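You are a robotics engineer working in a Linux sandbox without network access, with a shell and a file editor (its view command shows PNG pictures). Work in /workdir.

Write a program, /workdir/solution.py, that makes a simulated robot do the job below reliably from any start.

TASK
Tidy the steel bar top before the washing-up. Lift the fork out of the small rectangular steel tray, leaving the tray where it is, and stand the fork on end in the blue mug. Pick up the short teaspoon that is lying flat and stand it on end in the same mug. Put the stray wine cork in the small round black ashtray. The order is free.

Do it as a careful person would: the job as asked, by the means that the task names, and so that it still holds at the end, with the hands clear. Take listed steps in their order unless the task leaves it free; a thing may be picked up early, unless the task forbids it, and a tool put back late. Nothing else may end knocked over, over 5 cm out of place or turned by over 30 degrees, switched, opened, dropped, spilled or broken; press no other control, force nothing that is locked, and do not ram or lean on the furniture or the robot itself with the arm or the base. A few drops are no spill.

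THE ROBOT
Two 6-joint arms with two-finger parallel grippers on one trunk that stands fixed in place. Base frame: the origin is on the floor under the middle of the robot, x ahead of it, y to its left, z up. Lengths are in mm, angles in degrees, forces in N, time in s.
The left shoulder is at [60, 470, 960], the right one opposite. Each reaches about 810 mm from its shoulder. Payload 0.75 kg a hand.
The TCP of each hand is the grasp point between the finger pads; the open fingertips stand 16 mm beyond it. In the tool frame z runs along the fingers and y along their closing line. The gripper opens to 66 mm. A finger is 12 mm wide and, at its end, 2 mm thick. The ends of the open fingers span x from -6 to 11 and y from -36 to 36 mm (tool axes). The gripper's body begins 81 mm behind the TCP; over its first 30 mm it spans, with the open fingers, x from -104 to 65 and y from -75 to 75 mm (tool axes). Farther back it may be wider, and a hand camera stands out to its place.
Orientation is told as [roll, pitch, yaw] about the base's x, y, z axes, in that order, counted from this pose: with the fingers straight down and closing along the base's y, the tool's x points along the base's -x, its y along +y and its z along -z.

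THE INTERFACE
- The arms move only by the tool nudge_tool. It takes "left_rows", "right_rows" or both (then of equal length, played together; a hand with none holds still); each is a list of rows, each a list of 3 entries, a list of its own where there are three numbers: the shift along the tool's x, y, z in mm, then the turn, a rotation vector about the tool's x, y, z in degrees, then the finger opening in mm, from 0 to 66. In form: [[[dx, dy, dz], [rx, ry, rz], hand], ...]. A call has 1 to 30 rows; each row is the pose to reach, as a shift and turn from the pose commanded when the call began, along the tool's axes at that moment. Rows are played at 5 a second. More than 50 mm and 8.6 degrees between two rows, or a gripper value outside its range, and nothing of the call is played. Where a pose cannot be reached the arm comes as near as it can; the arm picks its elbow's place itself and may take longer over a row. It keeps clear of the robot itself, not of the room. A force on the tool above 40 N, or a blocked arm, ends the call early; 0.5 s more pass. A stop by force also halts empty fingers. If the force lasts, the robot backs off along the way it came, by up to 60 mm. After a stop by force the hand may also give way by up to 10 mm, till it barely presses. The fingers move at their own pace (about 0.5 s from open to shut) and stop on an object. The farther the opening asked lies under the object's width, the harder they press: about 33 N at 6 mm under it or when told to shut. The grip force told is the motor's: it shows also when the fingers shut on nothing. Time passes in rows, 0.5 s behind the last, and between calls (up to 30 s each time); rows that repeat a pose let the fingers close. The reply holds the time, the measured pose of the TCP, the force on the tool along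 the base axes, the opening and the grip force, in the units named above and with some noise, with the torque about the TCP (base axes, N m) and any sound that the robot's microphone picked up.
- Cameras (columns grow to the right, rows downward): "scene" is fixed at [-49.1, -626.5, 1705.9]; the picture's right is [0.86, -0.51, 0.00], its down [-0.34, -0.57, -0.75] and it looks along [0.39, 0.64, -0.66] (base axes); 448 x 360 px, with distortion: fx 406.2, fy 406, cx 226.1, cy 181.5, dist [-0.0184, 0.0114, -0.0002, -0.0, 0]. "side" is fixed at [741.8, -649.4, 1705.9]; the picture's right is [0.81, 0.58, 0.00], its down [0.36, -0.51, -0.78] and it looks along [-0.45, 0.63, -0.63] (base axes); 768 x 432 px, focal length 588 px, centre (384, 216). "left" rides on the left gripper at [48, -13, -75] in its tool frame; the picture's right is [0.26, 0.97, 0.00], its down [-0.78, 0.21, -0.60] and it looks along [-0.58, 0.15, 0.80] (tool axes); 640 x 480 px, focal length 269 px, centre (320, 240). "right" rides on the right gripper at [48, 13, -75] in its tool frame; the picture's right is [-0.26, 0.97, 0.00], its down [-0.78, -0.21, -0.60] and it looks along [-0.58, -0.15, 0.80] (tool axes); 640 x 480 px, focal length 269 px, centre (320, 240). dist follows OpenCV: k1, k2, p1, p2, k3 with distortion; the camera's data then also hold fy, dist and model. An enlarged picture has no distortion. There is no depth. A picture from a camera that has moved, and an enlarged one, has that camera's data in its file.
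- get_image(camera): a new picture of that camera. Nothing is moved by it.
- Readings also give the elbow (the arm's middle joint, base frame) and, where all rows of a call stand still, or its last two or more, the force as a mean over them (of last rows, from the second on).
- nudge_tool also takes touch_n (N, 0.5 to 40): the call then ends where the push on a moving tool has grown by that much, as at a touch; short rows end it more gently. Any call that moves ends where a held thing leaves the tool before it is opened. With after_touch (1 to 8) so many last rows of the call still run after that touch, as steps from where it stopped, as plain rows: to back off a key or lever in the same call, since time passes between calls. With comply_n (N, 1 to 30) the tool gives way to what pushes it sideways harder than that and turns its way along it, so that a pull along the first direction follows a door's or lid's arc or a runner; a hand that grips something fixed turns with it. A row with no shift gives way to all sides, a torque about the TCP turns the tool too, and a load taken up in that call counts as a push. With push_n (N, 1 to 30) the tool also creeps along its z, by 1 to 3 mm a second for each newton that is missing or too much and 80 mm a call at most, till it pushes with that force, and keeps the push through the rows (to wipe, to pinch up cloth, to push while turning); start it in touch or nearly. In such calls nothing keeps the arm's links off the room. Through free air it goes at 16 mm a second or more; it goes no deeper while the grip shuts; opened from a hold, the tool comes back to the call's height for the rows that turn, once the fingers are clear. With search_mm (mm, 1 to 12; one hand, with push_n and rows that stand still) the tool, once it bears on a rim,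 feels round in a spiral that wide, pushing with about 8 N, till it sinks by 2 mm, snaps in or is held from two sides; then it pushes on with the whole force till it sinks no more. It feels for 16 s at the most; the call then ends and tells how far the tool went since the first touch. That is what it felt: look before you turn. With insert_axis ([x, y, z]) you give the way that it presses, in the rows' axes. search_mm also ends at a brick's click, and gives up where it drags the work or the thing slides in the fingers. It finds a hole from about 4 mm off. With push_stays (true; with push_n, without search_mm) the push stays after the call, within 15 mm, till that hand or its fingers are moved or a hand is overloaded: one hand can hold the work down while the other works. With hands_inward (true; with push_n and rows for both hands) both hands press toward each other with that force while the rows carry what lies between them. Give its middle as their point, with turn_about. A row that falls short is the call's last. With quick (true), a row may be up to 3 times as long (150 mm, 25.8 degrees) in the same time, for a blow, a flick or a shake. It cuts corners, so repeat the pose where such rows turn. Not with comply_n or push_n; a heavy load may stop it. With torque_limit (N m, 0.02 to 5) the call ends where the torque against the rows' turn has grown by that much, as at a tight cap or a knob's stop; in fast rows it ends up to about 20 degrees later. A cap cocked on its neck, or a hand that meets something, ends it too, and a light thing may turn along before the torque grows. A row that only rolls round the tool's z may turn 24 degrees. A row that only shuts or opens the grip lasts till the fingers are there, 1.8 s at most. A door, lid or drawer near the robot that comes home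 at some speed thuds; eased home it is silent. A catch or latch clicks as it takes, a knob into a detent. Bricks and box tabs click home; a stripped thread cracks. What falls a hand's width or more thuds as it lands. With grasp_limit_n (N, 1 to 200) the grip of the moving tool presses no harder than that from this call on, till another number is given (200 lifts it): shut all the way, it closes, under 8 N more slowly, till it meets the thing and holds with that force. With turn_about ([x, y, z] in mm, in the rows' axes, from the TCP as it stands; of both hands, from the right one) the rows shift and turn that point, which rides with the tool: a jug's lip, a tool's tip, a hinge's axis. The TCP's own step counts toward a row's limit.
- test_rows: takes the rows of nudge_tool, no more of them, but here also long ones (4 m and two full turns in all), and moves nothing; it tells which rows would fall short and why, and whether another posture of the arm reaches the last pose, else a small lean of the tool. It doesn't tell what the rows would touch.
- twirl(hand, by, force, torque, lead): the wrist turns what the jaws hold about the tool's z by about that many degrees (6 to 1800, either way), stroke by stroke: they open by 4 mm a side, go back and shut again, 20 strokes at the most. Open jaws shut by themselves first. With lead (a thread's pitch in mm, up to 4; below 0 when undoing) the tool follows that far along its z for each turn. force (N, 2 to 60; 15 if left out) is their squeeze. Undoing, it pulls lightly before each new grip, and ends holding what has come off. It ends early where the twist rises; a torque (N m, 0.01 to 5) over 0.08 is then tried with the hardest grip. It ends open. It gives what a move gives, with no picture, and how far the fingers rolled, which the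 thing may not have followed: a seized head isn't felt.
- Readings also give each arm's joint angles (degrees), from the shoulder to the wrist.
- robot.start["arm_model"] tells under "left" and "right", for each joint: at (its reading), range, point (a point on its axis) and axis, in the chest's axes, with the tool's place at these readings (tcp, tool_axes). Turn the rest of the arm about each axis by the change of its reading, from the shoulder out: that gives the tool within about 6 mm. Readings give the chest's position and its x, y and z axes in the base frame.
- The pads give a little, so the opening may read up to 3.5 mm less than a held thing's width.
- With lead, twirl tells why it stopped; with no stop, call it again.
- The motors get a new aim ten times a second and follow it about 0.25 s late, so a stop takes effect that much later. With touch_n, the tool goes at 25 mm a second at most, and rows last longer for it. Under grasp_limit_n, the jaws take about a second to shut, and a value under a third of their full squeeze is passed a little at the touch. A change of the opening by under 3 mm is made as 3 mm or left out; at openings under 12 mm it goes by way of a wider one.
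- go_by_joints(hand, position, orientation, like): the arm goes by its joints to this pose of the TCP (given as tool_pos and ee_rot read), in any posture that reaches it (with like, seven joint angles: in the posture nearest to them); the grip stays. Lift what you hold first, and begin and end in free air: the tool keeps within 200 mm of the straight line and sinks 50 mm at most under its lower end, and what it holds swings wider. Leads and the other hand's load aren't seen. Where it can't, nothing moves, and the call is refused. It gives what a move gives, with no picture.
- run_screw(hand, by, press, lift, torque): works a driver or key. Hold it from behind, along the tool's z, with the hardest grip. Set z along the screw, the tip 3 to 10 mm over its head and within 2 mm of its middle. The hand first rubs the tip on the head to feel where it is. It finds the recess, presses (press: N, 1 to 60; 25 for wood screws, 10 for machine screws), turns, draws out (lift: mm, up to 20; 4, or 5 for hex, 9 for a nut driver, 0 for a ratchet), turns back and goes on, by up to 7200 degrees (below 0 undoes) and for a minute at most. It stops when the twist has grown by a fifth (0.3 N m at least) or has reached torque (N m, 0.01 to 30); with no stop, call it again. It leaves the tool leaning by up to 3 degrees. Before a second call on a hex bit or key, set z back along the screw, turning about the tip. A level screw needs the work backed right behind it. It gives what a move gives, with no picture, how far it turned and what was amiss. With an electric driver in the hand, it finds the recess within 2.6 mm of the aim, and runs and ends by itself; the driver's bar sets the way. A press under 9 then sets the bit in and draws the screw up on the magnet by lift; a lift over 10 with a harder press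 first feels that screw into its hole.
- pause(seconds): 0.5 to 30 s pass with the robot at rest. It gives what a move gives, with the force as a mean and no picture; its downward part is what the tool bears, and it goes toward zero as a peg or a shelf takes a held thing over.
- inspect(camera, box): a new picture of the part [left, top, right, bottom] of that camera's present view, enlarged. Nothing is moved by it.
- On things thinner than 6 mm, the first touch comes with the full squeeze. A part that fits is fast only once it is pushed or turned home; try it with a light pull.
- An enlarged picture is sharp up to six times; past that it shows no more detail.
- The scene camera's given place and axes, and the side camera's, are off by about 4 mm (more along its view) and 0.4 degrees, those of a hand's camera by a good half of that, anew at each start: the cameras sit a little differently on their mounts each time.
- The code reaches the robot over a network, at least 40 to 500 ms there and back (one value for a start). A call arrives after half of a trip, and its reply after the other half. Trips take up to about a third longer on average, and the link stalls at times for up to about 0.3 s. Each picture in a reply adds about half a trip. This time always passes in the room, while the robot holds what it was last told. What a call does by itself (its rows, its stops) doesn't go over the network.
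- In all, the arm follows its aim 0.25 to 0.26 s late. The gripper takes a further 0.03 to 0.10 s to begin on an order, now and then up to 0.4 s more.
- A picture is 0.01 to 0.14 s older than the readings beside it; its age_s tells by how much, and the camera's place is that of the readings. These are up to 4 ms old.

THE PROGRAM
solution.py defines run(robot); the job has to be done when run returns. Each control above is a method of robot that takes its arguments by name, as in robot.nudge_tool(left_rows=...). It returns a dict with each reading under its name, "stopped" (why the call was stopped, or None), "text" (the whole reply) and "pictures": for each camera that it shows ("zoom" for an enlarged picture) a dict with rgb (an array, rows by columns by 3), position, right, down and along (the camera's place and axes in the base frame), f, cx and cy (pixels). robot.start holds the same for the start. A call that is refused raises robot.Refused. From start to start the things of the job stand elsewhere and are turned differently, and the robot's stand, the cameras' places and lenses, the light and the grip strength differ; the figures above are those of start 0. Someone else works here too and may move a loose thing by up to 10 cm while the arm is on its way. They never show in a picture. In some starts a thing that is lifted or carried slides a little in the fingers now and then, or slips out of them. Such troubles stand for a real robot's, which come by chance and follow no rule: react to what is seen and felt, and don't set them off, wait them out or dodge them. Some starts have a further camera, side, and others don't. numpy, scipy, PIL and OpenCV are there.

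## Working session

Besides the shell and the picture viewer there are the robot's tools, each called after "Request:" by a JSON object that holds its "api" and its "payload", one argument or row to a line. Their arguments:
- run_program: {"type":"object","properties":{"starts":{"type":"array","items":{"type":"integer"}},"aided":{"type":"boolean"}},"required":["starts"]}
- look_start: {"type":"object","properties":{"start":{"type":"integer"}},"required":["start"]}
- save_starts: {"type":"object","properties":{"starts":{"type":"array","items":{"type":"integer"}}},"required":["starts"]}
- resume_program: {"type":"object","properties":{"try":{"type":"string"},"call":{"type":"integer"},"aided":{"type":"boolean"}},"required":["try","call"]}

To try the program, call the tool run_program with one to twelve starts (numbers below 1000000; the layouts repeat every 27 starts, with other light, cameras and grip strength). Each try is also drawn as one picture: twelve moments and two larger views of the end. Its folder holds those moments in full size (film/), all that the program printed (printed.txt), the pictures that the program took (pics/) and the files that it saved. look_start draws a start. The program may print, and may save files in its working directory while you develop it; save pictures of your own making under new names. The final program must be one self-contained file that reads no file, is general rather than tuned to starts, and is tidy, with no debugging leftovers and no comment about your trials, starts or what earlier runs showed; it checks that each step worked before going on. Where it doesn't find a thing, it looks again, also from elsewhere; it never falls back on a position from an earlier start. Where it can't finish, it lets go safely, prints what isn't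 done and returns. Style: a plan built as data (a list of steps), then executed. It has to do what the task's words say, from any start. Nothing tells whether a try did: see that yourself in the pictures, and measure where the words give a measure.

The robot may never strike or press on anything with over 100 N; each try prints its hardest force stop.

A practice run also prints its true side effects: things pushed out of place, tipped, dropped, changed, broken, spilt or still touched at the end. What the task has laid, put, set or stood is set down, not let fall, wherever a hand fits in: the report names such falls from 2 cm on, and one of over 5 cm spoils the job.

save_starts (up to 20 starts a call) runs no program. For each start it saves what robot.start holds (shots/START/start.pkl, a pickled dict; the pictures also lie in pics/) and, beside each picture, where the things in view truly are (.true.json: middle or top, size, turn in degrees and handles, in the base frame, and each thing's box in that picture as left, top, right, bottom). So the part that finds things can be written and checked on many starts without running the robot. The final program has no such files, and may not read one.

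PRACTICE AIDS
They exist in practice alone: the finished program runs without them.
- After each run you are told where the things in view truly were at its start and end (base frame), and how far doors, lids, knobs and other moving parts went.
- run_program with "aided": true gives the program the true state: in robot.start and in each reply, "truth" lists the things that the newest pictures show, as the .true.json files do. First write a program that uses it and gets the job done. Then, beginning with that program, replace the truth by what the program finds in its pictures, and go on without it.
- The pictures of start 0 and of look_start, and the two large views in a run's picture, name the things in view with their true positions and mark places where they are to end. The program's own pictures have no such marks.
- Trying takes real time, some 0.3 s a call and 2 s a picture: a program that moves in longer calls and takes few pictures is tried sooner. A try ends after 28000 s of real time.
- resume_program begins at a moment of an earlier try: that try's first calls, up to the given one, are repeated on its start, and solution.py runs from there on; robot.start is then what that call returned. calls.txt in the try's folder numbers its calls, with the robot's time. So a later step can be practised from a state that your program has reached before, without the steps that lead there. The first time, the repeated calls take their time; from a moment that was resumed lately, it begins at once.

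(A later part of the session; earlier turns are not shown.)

```bash
cd /workdir && ls && cat build.sh && wc -l src/*.py dev.py && cat src/a_head.py src/b_bar.py
```

```text
__pycache__
all.py
ba.py
ba2.pkl
ba2.py
ba3.py
build.sh
dev.py
exp1.py
exp2.py
fans.pkl
fing.py
fits.pkl
geo.py
kin.py
lay.py
lib.py
loc.py
map1.npy
map1.py
map2.py
marks.pkl
mont.py
p1.py
pics
runs
setfans.py
shots
show.py
solution.py
src
start0
sv.py
t1.py
t10.py
t11.py
t12.py
t13.py
t2.py
t3.py
t4.py
t5.py
t6.py
t7.py
t8.py
t9.py
v
#!/bin/bash
# build.sh final | cheat | log
cd /workdir; cat src/*.py > solution.py
if [ "$1" != final ]; then [ "$1" = cheat ] && echo "CHEAT=True" >> solution.py || echo "CHEAT=False" >> solution.py; cat dev.py >> solution.py; fi
python -m py_compile solution.py
   80 src/a_head.py
  135 src/b_bar.py
   72 src/c_kin.py
  154 src/d_view.py
  154 src/e_calib.py
  130 src/f_plan.py
   98 src/g_arm.py
  113 src/h_find.py
  229 src/i_job.py
   62 dev.py
 1227 total
"""Tidy the bar top: the cork into the ashtray, the teaspoon and the fork on end into the mug.

All places are in the bar's frame: mm, with the base frame's axes and heights. Where the bar
stands, and how each arm differs from its readings, is measured from the ribs in the steel top.
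Poses are 4 x 4 matrices, and most functions take whole stacks of them.
"""
from dataclasses import dataclass, replace
from itertools import product
from typing import Callable

import cv2
import numpy as np
from scipy.fft import fft2, ifft2
from scipy.ndimage import correlate1d, gaussian_filter1d
from scipy.optimize import least_squares
from scipy.spatial.distance import cdist
from scipy.spatial.transform import Rotation

HANDS = ("left", "right")
X, Y, Z = range(3)


class Setback(Exception):
    """A step did not work out and may be tried again."""


# ---------------------------------------------------------------------------- poses

def shift(x=0.0, y=0.0, z=0.0):
    x, y, z = np.broadcast_arrays(x, y, z)
    pose = np.tile(np.eye(4), x.shape + (1, 1))
    pose[..., :3, 3] = np.stack([x, y, z], -1)
    return pose


def turn(axis, degrees):
    angle = np.radians(degrees)
    i, j = (axis + 1) % 3, (axis + 2) % 3
    pose = np.tile(np.eye(4), np.shape(angle) + (1, 1))
    pose[..., i, i] = pose[..., j, j] = np.cos(angle)
    pose[..., j, i] = np.sin(angle)
    pose[..., i, j] = -np.sin(angle)
    return pose


def twist(vector):
    """The pose that turns by a rotation vector (first three, degrees) and shifts by the rest."""
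    vector = np.asarray(vector, float)
    pose = shift(*np.moveaxis(vector[..., 3:], -1, 0))
    pose[..., :3, :3] = Rotation.from_rotvec(vector[..., :3], degrees=True).as_matrix()
    return pose


def untwist(pose):
    return np.concatenate([Rotation.from_matrix(pose[..., :3, :3]).as_rotvec(degrees=True),
                           pose[..., :3, 3]], -1)


def transform(pose, points):
    return points @ np.swapaxes(pose[..., :3, :3], -1, -2) + pose[..., None, :3, 3]


def carry(pose, balls):
    """Moves balls (x, y, z, radius) by a pose."""
    centres = transform(pose, balls[:, :3])
    return np.concatenate([centres, np.broadcast_to(balls[:, 3:], centres.shape[:-1] + (1,))], -1)


def heading(pose):
    return np.degrees(np.arctan2(pose[..., 1, 0], pose[..., 0, 0]))


def grid(*values):
    """Every combination of the values, as one array for each argument."""
    return np.array(list(product(*values)), float).T


inverse = np.linalg.inv
norm = np.linalg.norm


# ---------------------------------------------------------------------------- the bar

TOP = 920.0
STEEL = ((-140, 285), (-130, 800))      # x and y range of the flat top beside the sink
# Each fan of ribs: its centre, the radius where the ribs begin, and their outer ends.
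RIB_FANS = (
    ((-127.9, 708.3), 100, (
        (-68.2, 187.2), (-23.0, 181.4), (28.9, 180.8), (78.7, 184.0), (79.7, 264.9),
        (76.2, 331.2), (78.8, 393.6), (76.4, 450.3), (84.2, 527.5), (79.7, 593.9),
        (77.0, 661.3), (81.0, 728.7), (77.9, 803.7), (73.9, 905.0), (41.2, 941.8))),
    ((59.3, -146.5), 82, (
        (248.8, -87.2), (249.8, -36.4), (248.3, 18.9), (249.1, 74.7), (242.8, 128.6),
        (202.5, 135.6), (158.8, 146.7), (109.5, 142.2), (59.5, 129.1), (9.4, 129.0),
        (-90.7, 124.4), (-137.9, 117.5), (-137.4, 57.1), (-136.5, 5.5), (-138.4, -46.1),
        (-140.4, -114.1))),
)
BAR_EDGES = (((-168, -500), (-168, 1000)), ((286, -500), (286, 250)), ((-100, -134), (200, -134)))
# The bar's equipment, as rods (end, end, radius): beer tower, sink tap, cups, bin and beer taps.
FITTINGS = [((155, 455, 1196), (155, 1100, 1196), 50), ((155, 670, TOP), (155, 670, 1196), 50),
            ((267, -364, TOP), (267, -364, 1020), 60), ((267, -364, 1050), (120, -345, 1040), 35),
            ((105, 480, TOP), (105, 480, 1110), 35), ((195, 335, TOP), (195, 335, 1060), 87)]
for tap in (455, 565, 765):
    FITTINGS += [((50, tap, 1196), (225, tap, 1196), 27), ((50, tap, 1196), (50, tap, 1310), 18),
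                 ((46, tap, 1196), (42, tap, 1110), 10)]
BACK_ZONES = ((300, -2000, 1110), (165, 440, 1170))    # kept out of: beyond this x and y, under this z


# ---------------------------------------------------------------------------- the things

@dataclass
class Vessel:
    """A round open thing."""
    radius: float
    height: float
    wall: float
    floor: float

    def inset(self, points):
        return self.radius - np.hypot(points[..., 0], points[..., 1])

    def distance(self, points):
        off_axis = np.hypot(points[..., 0], points[..., 1])
        wall = box_distance(abs(off_axis - self.radius + self.wall / 2) - self.wall / 2,
                            points[..., 2] - self.height)
        return np.minimum(wall, box_distance(off_axis - self.radius, points[..., 2] - self.floor))


@dataclass
class Tray:
    length: float
    width: float
    height: float
    floor: float

    def inset(self, points):
        return np.minimum(self.length / 2 - abs(points[..., 0]), self.width / 2 - abs(points[..., 1]))

    def distance(self, points):
        return box_distance(abs(self.inset(points) - 1) - 1, points[..., 2] - self.height)


@dataclass
class Piece:
    """A long thing as it lies: at each place along x, its half width and its middle's height."""
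    along: tuple
    half_width: tuple
    height: tuple

    def section(self, x):
        return np.interp(x, self.along, self.half_width), np.interp(x, self.along, self.height)

    def balls(self):
        x = np.linspace(self.along[0] + 4, self.along[-1] - 4, round(np.ptp(self.along) / 12))
        half_width, height = self.section(x)
        side = np.maximum(half_width - 3, 0)
        return np.array([(*p, 3.0) for s in (-1, 1) for p in zip(x, s * side, height)])

    def distance(self, points):
        half_width, height = self.section(points[..., 0])
        return box_distance(abs(points[..., 0]) - self.along[-1], abs(points[..., 1]) - half_width,
                            points[..., 2] - height - np.minimum(half_width, height))


def box_distance(*excess):
    """The signed distance from a box, given how far a point lies beyond its faces along each axis."""
    return np.sqrt(sum(np.maximum(e, 0) ** 2 for e in excess)) + np.minimum(np.maximum.reduce(excess), 0)


def rod_distance(points, start, end, radius):
    axis = np.subtract(end, start, dtype=np.float32)
    offset = points - np.float32(start)
    offset -= np.clip(offset @ axis / (axis @ axis), 0, 1)[..., None] * axis
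    return np.sqrt(np.einsum("...i,...i", offset, offset)) - radius


SHAPES = {
    "mug": Vessel(39, 95, 4, 6),
    "ashtray": Vessel(39, 28, 6, 8),
    "tray": Tray(200, 150, 25, 4),
    "cork": Piece((-22, 22), (11, 11), (11, 11)),
    "teaspoon": Piece((-70, -68, -63, -20, 15, 24, 27, 33, 41, 48, 57, 64, 68, 70),
                      (1, 3.2, 4.3, 3.6, 2.2, 2.5, 6.5, 11.3, 13.8, 14.3, 12.5, 9, 5.2, 1),
                      (2, 2, 2.5, 7, 11, 12, 12, 11, 10, 10, 10, 10, 10, 10)),
    "fork": Piece((-97.5, -94, -80, -27, 10, 18, 30, 41, 50, 75, 97.5),
                  (1.5, 5, 5.4, 4, 2.5, 3.2, 8.5, 11.5, 12, 11.5, 10.5),
                  (2, 2, 3, 7, 11, 11, 7, 3, 2, 8, 20)),
}
MUG_HANDLE = (((45, 0, 75), (68, 0, 72), 9), ((68, 0, 72), (66, 0, 30), 9))


def room_distance(points, things):
    """The distance of points from everything but the bar's top."""
    gaps = [rod_distance(points, *rod) for rod in FITTINGS]
    gaps += [box_distance(x - points[..., 0], y - points[..., 1], points[..., 2] - z)
             for x, y, z in BACK_ZONES]
    for name, pose in things.items():
        local = transform(inverse(pose).astype(np.float32), points)
        gaps.append(SHAPES[name].distance(local))
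        if name == "mug":
            gaps += [rod_distance(local, *rod) for rod in MUG_HANDLE]
    return np.minimum.reduce(gaps)



def blockers_of(things):
    """Balls that fill the fittings and the tall things, which hide what lies behind them."""
    rods = list(FITTINGS)
    for name, pose in things.items():
        shape = SHAPES[name]
        if isinstance(shape, Vessel) and shape.height > 2 * shape.radius - 10:
            ends = transform(pose, np.array([(0, 0, 0.4 * shape.radius), (0, 0, shape.height - 0.5 * shape.radius)]))
            rods.append((*ends, 1.08 * shape.radius))
    return np.array([(*centre, radius) for start, end, radius in rods
                     for centre in np.linspace(start, end, 2 + int(norm(np.subtract(end, start)) / radius / 1.2))])
```

```bash
cd /workdir && cat src/c_kin.py src/d_view.py
```

```text
# ---------------------------------------------------------------------------- the arms

SHOULDERS = {"left": np.array([60.0, 470.0, 960.0]), "right": np.array([60.0, -470.0, 960.0])}
UPPER_ARM, UPPER_ARM_BEND, FOREARM, HAND = 305.85, 11.23, 300.0, 199.75
JOINT_MIN = np.array([-120, -60, 24, -169, -99, -169])
JOINT_MAX = np.array([120, 64, 165, 169, 120, 169])
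JOINT_WEIGHT = np.array([1.5, 1.5, 1.0, 0.5, 0.6, 0.3])    # how much a degree of each joint counts
# A joint rests SAG beyond its command, less PLAY in the direction that it last moved.
SAG = np.array([0.0, 1.27, 0.31, 0.0, 0.11, 0.0])
PLAY = np.array([0.13, 0.98, 0.41, 0.13, 0.26, 0.18])
OPEN = 66.0
FINGERTIP, FINGERTIP_HALF = 16.0, 6.0
# A finger's sections along the tool: z, from x, to x, thickness.
FINGER = ((16, -6, 6, 2), (3, -10, 8, 7), (-10, -14, 10, 12), (-25, -19, 12, 19),
          (-45, -26, 15, 32), (-62, -30, 19, 38))
PALM = [(x, y, -101, 22) for x in (-22, 0) for y in (-56, -19, 19, 56)] + [
    (-82, 0, -110, 30), (-50, 0, -110, 22), (0, 0, -140, 32), (0, 0, -170, 34), (0, 0, -200, 36)]
BODY_MARGIN = 7.0


def hand_camera(hand):
    """The pose of a hand's camera in the tool frame; its axes are right, down and along."""
    side = 1 if hand == "right" else -1
    return shift(48, 13 * side, -75) @ turn(Z, 90 + 15.15 * side) @ turn(X, -36.6)


def finger_corners(gap, side):
    return np.array([(x, side * (gap / 2 + y), z) for z, x0, x1, thick in FINGER
                     for x in (x0, x1) for y in (0, thick)])


def links(shoulder, joints):
    """The poses of the forearm (at the elbow) and of the tool."""
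    waist, lift, bend, roll, pitch, spin = np.moveaxis(joints, -1, 0)
    elbow = (shift(*shoulder) @ turn(Z, waist) @ turn(Y, lift + UPPER_ARM_BEND) @ shift(z=UPPER_ARM)
             @ turn(Y, bend - UPPER_ARM_BEND))
    return elbow, elbow @ shift(z=FOREARM) @ turn(Z, roll) @ turn(Y, pitch) @ turn(Z, spin) @ shift(z=HAND)


def solve(shoulder, tool, flip, spare=0):
    """The joints for tool poses, the wrist bent one way or the other (flip: 1, -1); NaN if none."""
    x, y, z = np.moveaxis(tool[..., :3, 3] - HAND * tool[..., :3, 2] - shoulder, -1, 0)
    cosine = (x * x + y * y + z * z - UPPER_ARM ** 2 - FOREARM ** 2) / (2 * UPPER_ARM * FOREARM)
    bend = np.arccos(np.clip(cosine, -1, 1))
    lift = np.arctan2(np.hypot(x, y), z) - np.arctan2(FOREARM * np.sin(bend),
                                                      UPPER_ARM + FOREARM * np.cos(bend))
    waist = np.arctan2(y, x)
    wrist = turn(Y, -np.degrees(lift + bend)) @ turn(Z, -np.degrees(waist)) @ tool
    joints = np.degrees(np.stack([
        waist, lift, bend, np.arctan2(flip * wrist[..., 1, 2], flip * wrist[..., 0, 2]),
        flip * np.arccos(np.clip(wrist[..., 2, 2], -1, 1)),
        np.arctan2(flip * wrist[..., 2, 1], -flip * wrist[..., 2, 0])], -1))
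    joints += [0, -UPPER_ARM_BEND, UPPER_ARM_BEND, 0, 0, 0]
    joints[((joints < JOINT_MIN - spare) | (joints > JOINT_MAX + spare)).any(-1)] = np.nan
    return joints


def arm_balls(hand, shoulder, joints, gap):
    """Balls that cover the fingers, then the rest of the arm."""
    elbow, tool = links(shoulder, joints)
    fingers = np.vstack([finger_corners(gap, side) for side in (-1, 1)])
    camera = hand_camera(hand)[:3, 3]
    palm = np.array(PALM + [(*camera, 17), (28, camera[1], -90, 14)], float)
    forearm = np.array([(0, 0, z, 36 if z > 150 else 42 - z / 10) for z in range(0, 300, 40)], float)
    body = np.concatenate([carry(tool, palm), carry(elbow, forearm)], -2) + [0, 0, 0, BODY_MARGIN]
    return carry(tool, np.c_[fingers, np.zeros(len(fingers))]), body


def travel(start, end):
    return norm((end - start) * JOINT_WEIGHT, axis=-1)



# ---------------------------------------------------------------------------- pictures

@dataclass
class View:
    """A picture with its camera's lens and pose, and with what the robot itself hides in it."""
    rgb: np.ndarray
    lens: np.ndarray
    pose: np.ndarray
    free: np.ndarray    # 1 at the pixels that the camera's own fingers leave free
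    arms: np.ndarray    # balls

    def pixels(self, points):
        ray = transform(inverse(self.pose), points) @ self.lens.T
        depth = ray[..., 2:]
        return np.where(depth > 10, ray[..., :2] / np.maximum(depth, 10), -99).astype(np.float32)

    def sample(self, image, points):
        return look_up(image, self.pixels(points))

    def sees(self, points, blockers):
        eye = self.pose[..., None, :3, 3]
        balls = np.vstack([self.arms, blockers])
        sight, offset = np.float32(points - eye), np.float32(balls[:, :3] - eye)
        ahead = sight @ np.swapaxes(offset, -1, -2)
        length = (sight ** 2).sum(-1)[..., None]
        part = np.clip(ahead / length, 0, 1)
        miss = (offset ** 2).sum(-1)[..., None, :] - part * (2 * ahead - part * length)
        return (self.sample(self.free, points) > 0.99) & (miss > balls[:, 3] ** 2).all(-1)


def look_up(image, pixels):
    values = cv2.remap(image, pixels.reshape(-1, pixels.shape[-2], 2), None, cv2.INTER_LINEAR)
    return values.reshape(pixels.shape[:-1] + image.shape[2:])


def blur(image, sigma):
    return cv2.GaussianBlur(image, (0, 0), sigma)


def onto_plane(eye, points, z):
    """Where the lines of sight through the points meet a level plane."""
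    sight = points - eye
    return eye[:2] + sight[..., :2] * (z - eye[2]) / np.minimum(sight[..., 2:], -1)


def told_pose(picture):
    pose = shift(*picture["position"])
    pose[:3, :3] = np.transpose([picture["right"], picture["down"], picture["along"]])
    return pose


def make_view(picture, pose, arms):
    lens = np.array([[picture["f"], 0, picture["cx"] - 0.5],
                     [0, picture.get("fy", picture["f"]), picture["cy"] - 0.5], [0, 0, 1]])
    rgb = cv2.undistort(picture["rgb"], lens, np.array(picture.get("dist", [0.0] * 5)))
    free = np.pad(np.ones(np.subtract(rgb.shape[:2], 6), np.float32), 3)
    return View(rgb, lens, pose, free, arms)


def without_fingers(view, hand, gap):
    """The view of a hand's camera, with its own fingers marked."""
    on_tool = replace(view, pose=hand_camera(hand))
    free = np.pad(np.ones(np.subtract(view.free.shape, 6), np.float32), 3)
    for side in (-1, 1):
        hull = cv2.convexHull(on_tool.pixels(finger_corners(gap, side)).astype(np.int32))
        cv2.fillConvexPoly(free, hull, 0)
        cv2.polylines(free, [hull], True, 0, 14)
    return replace(view, free=free)


@dataclass
class Outline:
    """Points on a thing's edges: the direction inwards (complex), the weights as an edge and as a tint."""
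    points: np.ndarray
    across: np.ndarray
    weight: np.ndarray

    def __getitem__(self, which):
        return Outline(self.points[which], self.across[which], self.weight[which])

    def __add__(self, other):
        return Outline(*map(np.concatenate, zip(vars(self).values(), vars(other).values())))


def edge(points, weight=(1, 0)):
    """The outline along a line of points that has the thing on its left."""
    points = np.asarray(points, float)
    along = np.gradient(points[:, 0] + 1j * points[:, 1])
    return Outline(points, 1j * along / abs(along), np.tile(np.float32(weight), (len(points), 1)))


def straight_edge(start, end, z, weight, step=6):
    return edge(np.linspace((*start, z), (*end, z), max(2, round(norm(np.subtract(end, start)) / step))), weight)


class Layer:
    """A view laid flat onto a level plane, as a field of edge directions and of rises in a tint."""

    def __init__(self, view, area, z, step, blockers, tint=(0, 0, 0)):
        self.eye, self.corner, self.z, self.step = view.pose[:3, 3], np.min(area, 1), z, step
        x, y = (np.arange(low, high, step) for low, high in area)
        points = np.stack(np.broadcast_arrays(x[:, None], y, z), -1)
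        seen = view.sees(points[2::4, 2::4], blockers).astype(np.float32)
        seen = cv2.erode(cv2.resize(seen, (len(y), len(x))), np.ones((3, 3))) > 0.99
        steep = norm(points[..., :2] - self.eye[:2], axis=-1) < 2.2 * (self.eye[2] - z)
        self.seen = np.float32(seen & steep)
        pixels_per_step = step * view.lens[0, 0] / max(1.3 * (self.eye[2] - z), 100)
        colour = view.sample(blur(np.float32(view.rgb), max(0.6, pixels_per_step / 2)), points)
        grey = self.gradient(np.log(colour.mean(-1) + 40))
        tinted = self.gradient(np.log(colour + 40) @ np.float32(tint))
        edges = grey ** 2 / (abs(grey) * (abs(grey) + 0.03) + 1e-9)
        self.field = np.complex64(np.dstack([edges, tinted / (abs(tinted) + 0.03)]) * self.seen[..., None])

    @staticmethod
    def gradient(image):
        image = blur(image, 0.6)
        return (cv2.Sobel(image, cv2.CV_32F, 0, 1) + 1j * cv2.Sobel(image, cv2.CV_32F, 1, 0)) / 8

    def smoothed(self, sigma):
        return blur(self.field.view(np.float32), sigma / self.step).view(np.complex64)

    def sharpened(self, sigma, surround=10):
        """The field, smoothed, less what is common to its surroundings."""
        return self.smoothed(sigma) - self.smoothed(surround) * self.seen[..., None]

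    def cells(self, points):
        return np.float32((onto_plane(self.eye, points, self.z) - self.corner)[..., ::-1] / self.step)

    def match(self, field, outline, poses):
        """For each pose of an outline, how much of it lies along edges of the field."""
        values = look_up(field.view(np.float32), self.cells(transform(poses, outline.points)))
        edges, tinted = np.moveaxis(values.view(np.complex64), -1, 0)
        turned = np.exp(-1j * np.radians(heading(poses)))
        across = outline.across.conj()
        return (edges @ (outline.weight[:, 0] * across ** 2) * turned ** 2
                + tinted @ (outline.weight[:, 1] * across) * turned).real


def climb(score, best, spread, rounds, count=120):
    """Seeks the highest score near a first guess, by ever narrower random trials."""
    random = np.random.default_rng(0)
    for _ in range(rounds):
        trials = random.multivariate_normal(best, spread, count)
        trials[0] = best
        steps = trials[np.argsort(-score(trials))[:count // 6]] - best
        best, spread = best + steps.mean(0), 0.7 * steps.T @ steps / len(steps) + 0.2 * spread
    return score(best[None])[0], best


def slopes(function, at):
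    """The derivatives of a function by each of its arguments, along the last axis."""
    return np.stack([(function(at + step) - function(at - step)) / 0.02 for step in 0.01 * np.eye(len(at))], -1)
```

```bash
cd /workdir && cat src/e_calib.py src/g_arm.py
```

```text
# ---------------------------------------------------------------------------- calibration

RIB_TOP = TOP + 1
RIB_AREA = ((-260, 360), (-520, 1040))


def ribs():
    """Each rib's outer end, its direction towards that end, and its length."""
    for centre, begin, ends in RIB_FANS:
        for end in np.array(ends):
            radius = norm(end - centre)
            yield end, (end - centre) / radius, radius - max(begin, 0.42 * radius)


def rib_outline():
    edges = [straight_edge(*line, RIB_TOP, (0.5, 0), 9) for line in BAR_EDGES]
    for end, way, length in ribs():
        edges += [straight_edge(end - length * way, end, RIB_TOP, (1, 0), 9),
                  straight_edge(end + 8 * way, end + 22 * way, RIB_TOP, (-1, 0), 7)]
    return sum(edges[1:], edges[0])


def rib_guess(view, spread, blockers):
    """The error of the camera's pose, within its spread, that lays the ribs onto the picture."""
    def moves(errors):
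        return view.pose @ inverse(view.pose @ twist(errors))

    def flat(error):
        return onto_plane(layer.eye, transform(moves(error), outline.points), RIB_TOP)

    def score(field):
        return lambda errors: (1.5 * layer.match(field, outline, moves(errors))
                               - (errors @ weight * errors).sum(1) / 2)

    layer, outline, weight = Layer(view, RIB_AREA, RIB_TOP, 1.5, blockers), rib_outline(), inverse(spread)
    outline = outline[look_up(cv2.dilate(layer.seen, np.ones((31, 31))), layer.cells(outline.points)) > 0]
    if len(outline.points) < 30:
        return np.zeros(6)
    slope = slopes(flat, np.zeros(6)).reshape(-1, 6)
    metric = slope.T @ slope / len(outline.points)     # an error's mean square shift of the ribs
    doubt = np.sqrt(np.trace(metric @ spread))
    trials = np.random.default_rng(0).multivariate_normal(np.zeros(6), spread, 4000 if doubt > 12 else 200)
    trials = trials[np.argsort(-score(layer.sharpened(4, 12))(trials))]
    fine, found = score(layer.sharpened(2.5, 12)), []
    while len(trials) and len(found) < 6:
        found.append(climb(fine, trials[0], inverse(weight + metric / 25), 16))
        apart = trials - trials[0]
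        trials = trials[(apart @ metric * apart).sum(1) > 14 ** 2]
    return max(found, key=lambda result: result[0])[1]


def rib_marks(view, blockers):
    """Where the picture shows stretches and ends of ribs: places, directions measured, and offsets."""
    def contrast(places, ways, along, across, averaged):
        sides = ways[:, [1, 0, 2]] * [-1, 1, 0]
        points = (places[:, None, None] + along[:, None, None] * ways[:, None, None]
                  + across[:, None] * sides[:, None, None])
        eye = view.pose[:3, 3]
        seen = (view.sees(points[:, [0, 0, -1, -1], [0, -1, 0, -1]], blockers).all(1)
                & (norm(places[:, :2] - eye[:2], axis=1) < 1.8 * (eye[2] - TOP)))
        patches = view.sample(grey, points)
        patches = patches.mean(1) if averaged else patches
        return np.sqrt(2 * abs(gaussian_filter1d(patches, 1, order=1)) + 0.003), seen, sides

    def peaks(profiles, kernel, reach):
        middle = profiles.shape[1] // 2
        fit = correlate1d(profiles, kernel)[:, middle - 2 * reach:middle + 2 * reach + 1]
        offset = fit.argmax(1) / 2 - reach
        return offset, (fit.max(1) > 0.04) & (abs(offset) < reach)

    grey = np.log(np.float32(view.rgb).mean(-1) + 40)
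    stretches = [((*(end - back * way), RIB_TOP), (*way, 0), back == 16)
                 for end, way, length in ribs() for back in np.arange(16, length - 10, 25)]
    places, ways, outermost = map(np.array, zip(*stretches))
    profiles, seen, sides = contrast(places, ways, np.arange(-12, 13), np.arange(-28, 29) / 2, True)
    width = abs(np.arange(-16, 17) / 2)
    rib, flat = (width < 4.6) * np.where(width > 2.5, 1, 0.6), width > 5.4
    offsets, clear = peaks(profiles, rib / rib.sum() - flat / flat.sum(), 5)
    clear &= seen
    ends = places + 16 * ways + offsets[:, None] * sides
    profiles, end_seen, _ = contrast(ends, ways, np.arange(-36, 37) / 2, np.arange(-12, 13) / 2, False)
    overhangs, ending = peaks(profiles.mean(2), -np.sign(np.arange(-16, 17)) / 16, 9)
    ending &= end_seen & clear & outermost
    return (np.vstack([places[clear], ends[ending]]), np.vstack([sides[clear], ways[ending]]),
            np.r_[offsets[clear], overhangs[ending]], seen.sum())


def fit_ribs(view, spread, blockers):
    """The error of the camera's pose and its new spread, or None if the ribs do not tell."""
    def misfit(error):
        pose = view.pose @ twist(error)
        seen_at = onto_plane(pose[:3, 3], transform(pose, rays), RIB_TOP)
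        return np.r_[((seen_at - places[:, :2]) * ways[:, :2]).sum(1) / 1.5, prior @ error]

    guess = rib_guess(view, spread, blockers)
    guessed = replace(view, pose=view.pose @ twist(guess))
    places, ways, offsets, expected = rib_marks(guessed, blockers)
    rays = transform(inverse(guessed.pose), places + offsets[:, None] * ways)
    prior = np.linalg.cholesky(inverse(spread)).T
    fit = least_squares(misfit, guess, loss="soft_l1")
    agreeing = abs(fit.fun[:-6]) < 1.2
    if agreeing.sum() < max(12, 0.4 * expected) or norm(fit.fun[-6:]) > 6:
        return None
    slope = slopes(misfit, fit.x)[:-6][agreeing]
    return fit.x, inverse(inverse(spread) + slope.T @ slope / 3)


class Calibration:
    """A Kalman filter for the bar's place, the arms' joint errors and the cameras' mounting errors."""
    DOUBTS = {"bar": (80, 90),
              "left joints": (1.2, 1.2, 1.2, 3, 3, 3), "right joints": (1.2, 1.2, 1.2, 3, 3, 3),
              "left": (0.25,) * 3 + (2,) * 3, "right": (0.25,) * 3 + (2,) * 3,
              "scene": (0.4,) * 3 + (4, 4, 8), "side": (0.4,) * 3 + (4, 4, 8)}
    SCATTER = np.diag([0.2] * 3 + [1.4] * 3) ** 2      # of a hand's camera, from picture to picture
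    WITHIN_REACH = (470, -200)                         # the middle of the search for the bar

    def __init__(self):
        self.labels = np.array([name for name, doubts in self.DOUBTS.items() for _ in doubts])
        self.spread = np.diag(np.concatenate(list(self.DOUBTS.values()))) ** 2
        self.state = np.zeros(len(self.labels))
        self.state[self.labels == "bar"] = self.WITHIN_REACH
        self.fits = dict.fromkeys(self.DOUBTS, 0)

    def shoulder(self, hand):
        return SHOULDERS[hand] - [*self.state[self.labels == "bar"], 0]

    def joint_errors(self, hand):
        return self.state[self.labels == f"{hand} joints"]

    def camera_pose(self, camera, told, joints, state=None):
        state = self.state if state is None else state
        if camera in HANDS:
            errors = state[self.labels == f"{camera} joints"]
            read, true = links(SHOULDERS[camera], np.array([joints, joints + errors]))[1]
            told = true @ inverse(read) @ told
        return shift(*-state[self.labels == "bar"]) @ told @ twist(state[self.labels == camera])

    def learn(self, view, camera, told, joints, blockers):
        """Takes in what the ribs tell about a picture's camera; gives the view with its true pose."""
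        slope = slopes(lambda state: untwist(inverse(view.pose) @ self.camera_pose(camera, told, joints, state)),
                       self.state)
        spread = slope @ self.spread @ slope.T + self.SCATTER * (1 if camera in HANDS else 0.02)
        fit = fit_ribs(view, spread, blockers)
        if fit is None:
            return view
        error, remaining = fit
        gain = self.spread @ slope.T @ inverse(spread)
        self.state = self.state + gain @ error
        self.spread = self.spread - gain @ (spread - remaining) @ gain.T
        self.fits[camera] += 1
        self.fits["bar"] += 1
        return replace(view, pose=view.pose @ twist(error))


# ---------------------------------------------------------------------------- moving

REST = np.array([0.0, -25.0, 90.0, 0.0, 105.0, 0.0])
ROW_SHIFT, ROW_TURN, ROWS_PER_CALL = 36.0, 6.6, 28


class Arm:
    """Moves one arm along paths of true joints, with allowance for its errors, sag and play."""

    def __init__(self, robot, hand, calibration):
        self.robot, self.hand, self.calibration = robot, hand, calibration
        self.slack = np.zeros(6)    # where each joint stands within its play, from -1 to 1
        self.opening = OPEN
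        self.load = None            # the name of what the fingers hold, and its pose in the tool frame
        self.note(robot.start)

    def note(self, reply):
        mirror = -1 if self.hand == "left" else 1
        self.readings = np.delete(reply[f"{self.hand}_joint angles"], 2) * [mirror, 1, 1, mirror, 1, mirror]
        self.gap = reply[f"{self.hand}_finger_gap"]

    @property
    def shoulder(self):
        return self.calibration.shoulder(self.hand)

    @property
    def joints(self):
        return self.readings + self.calibration.joint_errors(self.hand)

    @property
    def tool(self):
        return links(self.shoulder, self.joints)[1]

    def balls(self):
        fingers, body = arm_balls(self.hand, self.shoulder, self.joints, self.gap)
        upper_arm = np.linspace([*self.shoulder, 50], [*body[len(PALM) + 2, :3], 45], 6)
        return np.vstack([fingers.reshape(-1, 4, 4).mean(1) + [0, 0, 0, 17], body, upper_arm])

    def aim(self, joints):
        """The tool pose to command so that the joints come to rest as given."""
        return links(self.shoulder, joints - self.calibration.joint_errors(self.hand) - SAG + PLAY * self.slack)[1]

    def send(self, moves):
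        """Plays poses that are given relative to the present command."""
        rows = [[move[3:], move[:3], float(self.opening)] for move in untwist(np.array(moves)).tolist()]
        try:
            reply = self.robot.nudge_tool(**{f"{self.hand}_rows": rows})
        except self.robot.Refused as refusal:
            raise Setback(f"the {self.hand} arm refused a move: {refusal}") from refusal
        self.note(reply)
        if reply["stopped"]:
            self.slack = np.zeros(6)
            raise Setback(f"the {self.hand} arm stopped: {reply['stopped']}")

    def play(self, steps):
        start, before, moves = inverse(self.aim(self.joints)), self.joints, []
        for joints in steps:
            self.slack = np.clip(self.slack + np.clip(3 * (joints - before) / PLAY, -0.6, 0.6), -1, 1)
            moves.append(start @ self.aim(joints))
            before = joints
        self.send(moves)

    def follow(self, path, pace=1.0):
        """Goes along a dense path, easing in and out."""
        steps = untwist(inverse(links(self.shoulder, path[:-1])[1]) @ links(self.shoulder, path[1:])[1])
        rows = np.maximum.reduce([norm(steps[:, 3:], axis=1) / ROW_SHIFT, norm(steps[:, :3], axis=1) / ROW_TURN,
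                                  abs(np.diff(path, axis=0)).max(1) / 10]) / pace
        rows = np.r_[0, rows.cumsum()]
        speeds = np.ones(int(rows[-1]) + 4)
        speeds[[0, -1]], speeds[[1, -2]] = 0.25, 0.65
        marks = speeds.cumsum() / speeds.sum() * rows[-1]
        steps = np.transpose([np.interp(marks, rows, joint) for joint in path.T])
        for part in np.array_split(steps, 1 + len(steps) // ROWS_PER_CALL):
            self.play([*part, part[-1]])

    def glide(self, tool, pace=0.5):
        """Goes straight to a tool pose nearby."""
        start = self.tool
        poses = start @ twist(np.linspace(0, 1, 12)[:, None] * untwist(inverse(start) @ tool))
        path = solve(self.shoulder, poses, np.sign(self.joints[4]), spare=5)
        if np.isnan(path).any() or abs(np.diff(path, axis=0)).max() > 15:
            raise Setback(f"the {self.hand} arm cannot go straight there")
        self.follow(path, pace)

    def touch_down(self, depth):
        """Lowers the tool in small steps until it stops following them; tells whether it did."""
        top = self.tool[2, 3]
        for sunk in np.arange(3, depth + 1, 3):
            self.send([shift(*-3 * self.tool[2, :3])] * 2)
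            if sunk - (top - self.tool[2, 3]) > 3.5:
                return True
        return False

    def grip(self, opening):
        self.opening = opening
        self.send([np.eye(4)] * 4)
```

```bash
cd /workdir && cat src/f_plan.py src/h_find.py
```

```text
# ---------------------------------------------------------------------------- planning

DOWN = turn(Y, 180)        # the tool with its fingers straight down
TIGHT, ROOMY = 4.0, 20.0   # clearance that is needed, and that is wanted
HOVER = 55.0


@dataclass
class Space:
    """What one arm has to keep clear of, with the finger opening and the load that it has."""
    hand: str
    shoulder: np.ndarray
    things: dict
    other_arm: np.ndarray
    gap: float = OPEN
    load: np.ndarray = None
    margin: float = 0.0

    def clearance(self, joints, on_top=False):
        """The least distance from anything; on_top lets fingers and load touch what they rest on."""
        fingers, body = arm_balls(self.hand, self.shoulder, joints, self.gap)
        parts = [body, fingers]
        if self.load is not None:
            parts.append(carry(links(self.shoulder, joints)[1], self.load))
        balls = np.concatenate(parts, -2).astype(np.float32)
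        gaps = room_distance(balls[..., :3], self.things) - balls[..., 3]
        raised = body if on_top else balls
        outer = np.concatenate([body, balls[..., body.shape[-2]::6, :]], -2)
        apart = (cdist(outer[..., :3].reshape(-1, 3), self.other_arm[:, :3]) - self.other_arm[:, 3]).min(1)
        return np.minimum.reduce([gaps.min(-1), (raised[..., 2] - raised[..., 3]).min(-1) - TOP,
                                  (apart.reshape(outer.shape[:-1]) - outer[..., 3]).min(-1) - ROOMY]) - self.margin

    def strokes(self, tools, on_top=True):
        """Which series of tool poses the arm can follow, in either wrist posture: index, joints, cost."""
        joints = np.concatenate([solve(self.shoulder, tools, flip) for flip in (1, -1)])
        step = np.nan_to_num(abs(np.diff(joints, axis=1)), nan=999).max((1, 2), initial=0)
        usable = np.flatnonzero((step < 25) & ~np.isnan(joints).any((1, 2)))
        joints = joints[usable]
        clearance = self.clearance(joints, on_top).min(1)
        cost = (np.maximum(ROOMY - clearance, 0) ** 2 / 8
                + np.maximum(40 - joints[..., 2].min(1), 0) ** 2 / 12
                + np.maximum(18 - abs(joints[..., 4]).min(1), 0) ** 2 / 8)
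        clear = clearance > TIGHT
        return usable[clear] % len(tools), joints[clear], cost[clear]

    def route(self, start, goal):
        """A curve of joints that keeps clear of everything, and any load low over the bar's top."""
        def curves(bends, count):
            t = np.linspace(0, 1, count)[:, None]
            bent = 6.75 * t * (1 - t) * np.hstack([1 - t, t]) @ bends.reshape(-1, 2, 6)
            return np.clip(start + t * (goal - start) + bent,
                           np.minimum(JOINT_MIN, start), np.maximum(JOINT_MAX, start))

        def score(bends):
            joints = curves(bends, 18)
            lack = np.maximum(1.5 * ROOMY - self.clearance(joints[:, 1:-1]), 0)
            cost = travel(joints[:, 1:], joints[:, :-1]).sum(1) / 5 + (lack ** 3).mean(1) / 100
            if self.load is not None:
                middle = transform(links(self.shoulder, joints)[1], self.load[:, :3]).mean(-2)
                astray = np.maximum(np.min(STEEL, 1) + 40 - middle[..., :2], 0).sum(-1)
                cost += (astray / 2 + (middle[..., 2] - TOP) / 5).mean(1)
            return -cost

        straight = curves(np.zeros(12), 80)[0]
        clearance = self.clearance(straight)
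        ends = min(clearance[0], clearance[-1])
        if (self.load is None or travel(start, goal) < 15) and clearance.min() > min(ROOMY, ends - 1):
            return straight
        for reach in (8, 16, 30):
            spread = np.diag(np.tile(reach / np.sqrt(JOINT_WEIGHT), 2) ** 2)
            joints = curves(climb(score, np.zeros(12), spread, 12, 60)[1], 80)[0]
            if self.clearance(joints).min() > min(2 * TIGHT, ends - 2):
                return joints
        raise Setback(f"the {self.hand} arm has no free way")


def stroke(tool, way, count=3):
    """The poses from one end of a straight way up to the tool pose at its other end."""
    steps = np.linspace(1, 0, count)[:, None] * way[..., None, :]
    return shift(*np.moveaxis(steps, -1, 0)) @ tool[..., None, :, :]


def viewpoints(hand, target, distances):
    """Tool poses that show a point in the free part of the hand's picture, and their cost."""
    around, slant, spin, distance = grid(range(0, 360, 30), (8, 22, 36, 48), range(0, 360, 30), distances)
    gaze = hand_camera(hand) @ turn(X, 26)
    sight = turn(Z, around) @ turn(Y, slant) @ turn(Z, spin) @ DOWN @ shift(z=-distance)
    return shift(*target) @ sight @ inverse(gaze), (slant / 14) ** 2 + (distance - distances[0]) / 12


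def grasps(name):
    """Ways to pinch a lying piece: tool poses in its frame, fingertips on the top, and their cost."""
    piece = SHAPES[name]
    if name == "cork":
        x, tilt, lean, spin = grid([0], range(-45, 46, 15), range(-20, 21, 10), (0, 180))
        cost = (tilt / 12) ** 2 + (lean / 3) ** 2
    else:
        x, tilt, lean, spin = grid(GRIP_PLACES[name], range(-32, 33, 8), (-8, 0, 8), (0, 180))
        cost = (tilt / 12) ** 2 + (lean / 1.2) ** 2 + abs(x - GRIP_PLACES[name][0]) / 2
    half_width, height = piece.section(x)
    tool = shift(x, 0, height) @ turn(X, lean) @ turn(Y, -tilt) @ turn(Z, spin) @ DOWN
    lowest = (FINGERTIP_HALF * abs(tool[:, 2, 0]) + (half_width + 4) * abs(tool[:, 2, 1]))
    depth = (height - lowest) / -tool[:, 2, 2]
    return tool @ shift(z=depth - FINGERTIP), cost


GRIP_PLACES = {"teaspoon": (-36, -44, -30), "fork": (-30, -20, -45)}


def standing_poses(name, mug):
    """Poses of a utensil standing head down on the mug's floor, and their cost."""
    piece = SHAPES[name]
    spin, lean = grid(range(0, 360, 10), (-10, 0, 8, 16, 22))
    foot = shift(-piece.along[-1], 0, -piece.height[-1])
    middle = np.interp(piece.along[-1] - 90, piece.along, piece.height) - piece.height[-1]
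    back = 45 * np.tan(np.radians(lean)) - middle / 2
    pose = (shift(*mug[:2, 3], TOP + SHAPES["mug"].floor) @ turn(Z, spin) @ shift(-back, 0, 0)
            @ turn(Y, lean) @ turn(Z, 180) @ turn(Y, 90) @ foot)
    return pose, ((lean - 10) / 5) ** 2


def lying_poses(name, ashtray):
    """Poses of the cork lying in the ashtray, and their cost."""
    spin, roll = grid(range(0, 360, 15), range(-20, 21, 10))
    height = SHAPES[name].height[0]
    pose = (shift(*ashtray[:2, 3], TOP + SHAPES["ashtray"].floor + height) @ turn(Z, spin)
            @ turn(X, roll) @ shift(z=-height))
    return pose, (roll / 5) ** 2


# ---------------------------------------------------------------------------- finding things

DARK, WARM, BLUE = (-0.33, -0.33, -0.33), (1.5, 0, -1.5), (-1.5, 0.5, 1)    # weights of red, green, blue
STEP = 1.5


def ring(radius, z, weight):
    angle = np.radians(np.arange(0, 360, 7.5))
    return edge(np.c_[radius * np.cos(angle), radius * np.sin(angle), np.full(len(angle), z)], weight)


def rectangle(length, width, z, weight, step):
    corners = np.array([(1, -1), (1, 1), (-1, 1), (-1, -1), (1, -1)]) * [length / 2, width / 2]
    sides = [straight_edge(start, end, z, weight, step) for start, end in zip(corners, corners[1:])]
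    return sum(sides[1:], sides[0])


def contour(name, start, end, weight, step):
    """The outline of both sides of a piece between two places along it."""
    x = np.linspace(start, end, 200)
    half_width, height = SHAPES[name].section(x)
    way = np.r_[0, np.hypot(np.diff(x), np.diff(half_width)).cumsum()]
    side = np.c_[x, -half_width, height][np.searchsorted(way, np.arange(0, way[-1], step))]
    return edge(side, weight) + edge(side[::-1] * [1, -1, 1], weight)


def tines(weight):
    x = np.arange(54, 97, 4.0)
    lines = [edge(np.c_[x, np.full(len(x), y), SHAPES["fork"].section(x)[1]], weight) for y in (-3.5, 3.5)]
    return sum(lines, straight_edge((50, -9), (50, 9), 2, (1, 1), 3))


@dataclass
class Appearance:
    outline: Outline
    tint: tuple       # in which the thing differs from what lies round it
    level: float      # the height of its plainest edges
    turns: range      # the headings that look different
    enough: float     # the score from which a match is the thing


APPEARANCES = {
    "mug": Appearance(ring(39, 95, (0.5, 1)) + ring(35.5, 95, (0.5, 0)) + ring(38, 48, (0, 0.5))
                      + ring(37, 2, (0.2, 0.6)), BLUE, 95, range(1), 0.1),
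    "ashtray": Appearance(ring(39, 27, (0.5, 1)) + ring(32, 27, (0.3, 0)) + ring(37, 2, (0.3, 0.6)),
                          DARK, 22, range(1), 0.1),
    "tray": Appearance(rectangle(198, 148, 25, (1, 0), 8) + rectangle(194, 144, 3, (0.5, 0), 8),
                       DARK, 25, range(0, 180, 3), 0.1),
    "cork": Appearance(rectangle(44, 22, 13, (0.3, 1), 3), WARM, 13, range(0, 180, 10), 0.1),
    "fork": Appearance(contour("fork", -97.5, 15, (0.6, 0.5), 4) + contour("fork", 15, 50, (1, 1), 3)
                       + contour("fork", 50, 97, (0.6, 0), 4) + tines((0.6, 0)), DARK, 9, range(0, 360, 3), 0.1),
    "teaspoon": Appearance(contour("teaspoon", -70, 24, (0.7, 0.5), 4) + contour("teaspoon", 24, 70, (1, 1), 2.5),
                           DARK, 8, range(0, 360, 4), 0.1),
}


def standing_on(name, places, things):
    """The poses of a thing at places (x, y, heading), on the bar's top or on the floor of what it is in."""
    poses = shift(places[:, 0], places[:, 1], TOP) @ turn(Z, places[:, 2])
    for holder in {"tray", "ashtray"} & set(things) if isinstance(SHAPES[name], Piece) else ():
        inside = SHAPES[holder].inset(transform(inverse(things[holder]), poses[:, :3, 3])) > 0
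        poses[:, 2, 3] += inside * SHAPES[holder].floor
    return poses


def rough_places(layers, appearance, area, count):
    """The places (x, y, heading) in an area where an outline fits all the layers together best."""
    outline = appearance.outline[abs(appearance.outline.points[:, 2] - appearance.level) < 13]
    field = sum(layer.sharpened(2)[::2, ::2] for layer in layers)
    field /= np.sqrt(1 + blur(sum(layer.seen[::2, ::2] for layer in layers), 5))[..., None]
    spectrum, scores = fft2(field, axes=(0, 1)), []
    for angle in appearance.turns:
        cells = np.round(transform(turn(Z, angle), outline.points)[:, :2] / (2 * STEP)).astype(int)
        across, kernel = outline.across * np.exp(1j * np.radians(angle)), np.zeros_like(field)
        np.add.at(kernel, tuple(cells.T), outline.weight * np.c_[across ** 2, across])
        scores.append(ifft2((spectrum * fft2(kernel, axes=(0, 1)).conj()).sum(-1)).real)
    places = layers[0].corner + 2 * STEP * np.moveaxis(np.indices(field.shape[:2]), 0, -1)
    within = ((places > np.min(area, 1)) & (places < np.max(area, 1))).all(-1)
    best, angles = np.max(scores, 0) * within, np.take(appearance.turns, np.argmax(scores, 0))
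    peaks = np.flatnonzero(within & (best == cv2.dilate(best, np.ones((7, 7)))))
    peaks = peaks[np.argsort(-best.flat[peaks])[:count]]
    return np.c_[places.reshape(-1, 2)[peaks], angles.flat[peaks]]


def candidates(name, views, area, things):
    appearance = APPEARANCES[name]
    outline, blockers = appearance.outline, blockers_of(things)
    reach = norm(outline.points[:, :2], axis=1).max() + 20 + np.ptp(outline.points[:, 2])
    layers = [Layer(view, np.add(area, [-reach, reach]), TOP + appearance.level, STEP, blockers, appearance.tint)
              for view in views]
    fields = [layer.sharpened(1.2) for layer in layers]
    weights = outline.weight.sum(1)

    def score(places):
        poses = standing_on(name, places, things)
        return sum(layer.match(field, outline, poses) for layer, field in zip(layers, fields)) / weights.sum()

    found = []
    for place in rough_places(layers, appearance, area, 5):
        total, place = climb(score, place, np.diag([3.0, 3.0, 3.0]) ** 2, 8, 60)
        pose = standing_on(name, place[None], things)[0]
        points = transform(pose, outline.points)[None]
        seen = sum(look_up(layer.seen, layer.cells(points))[0] @ weights for layer in layers) / weights.sum()
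        found.append((total / (seen + 0.25), seen, pose))
    return sorted(found, key=lambda match: -match[0] * np.sqrt(match[1]))


def detect(name, views, area, things):
    """The pose of a thing whose middle lies in an area, or None if the views do not show it there."""
    found = candidates(name, views, area, things)
    return found[0][2] if found and found[0][0] > APPEARANCES[name].enough else None
```

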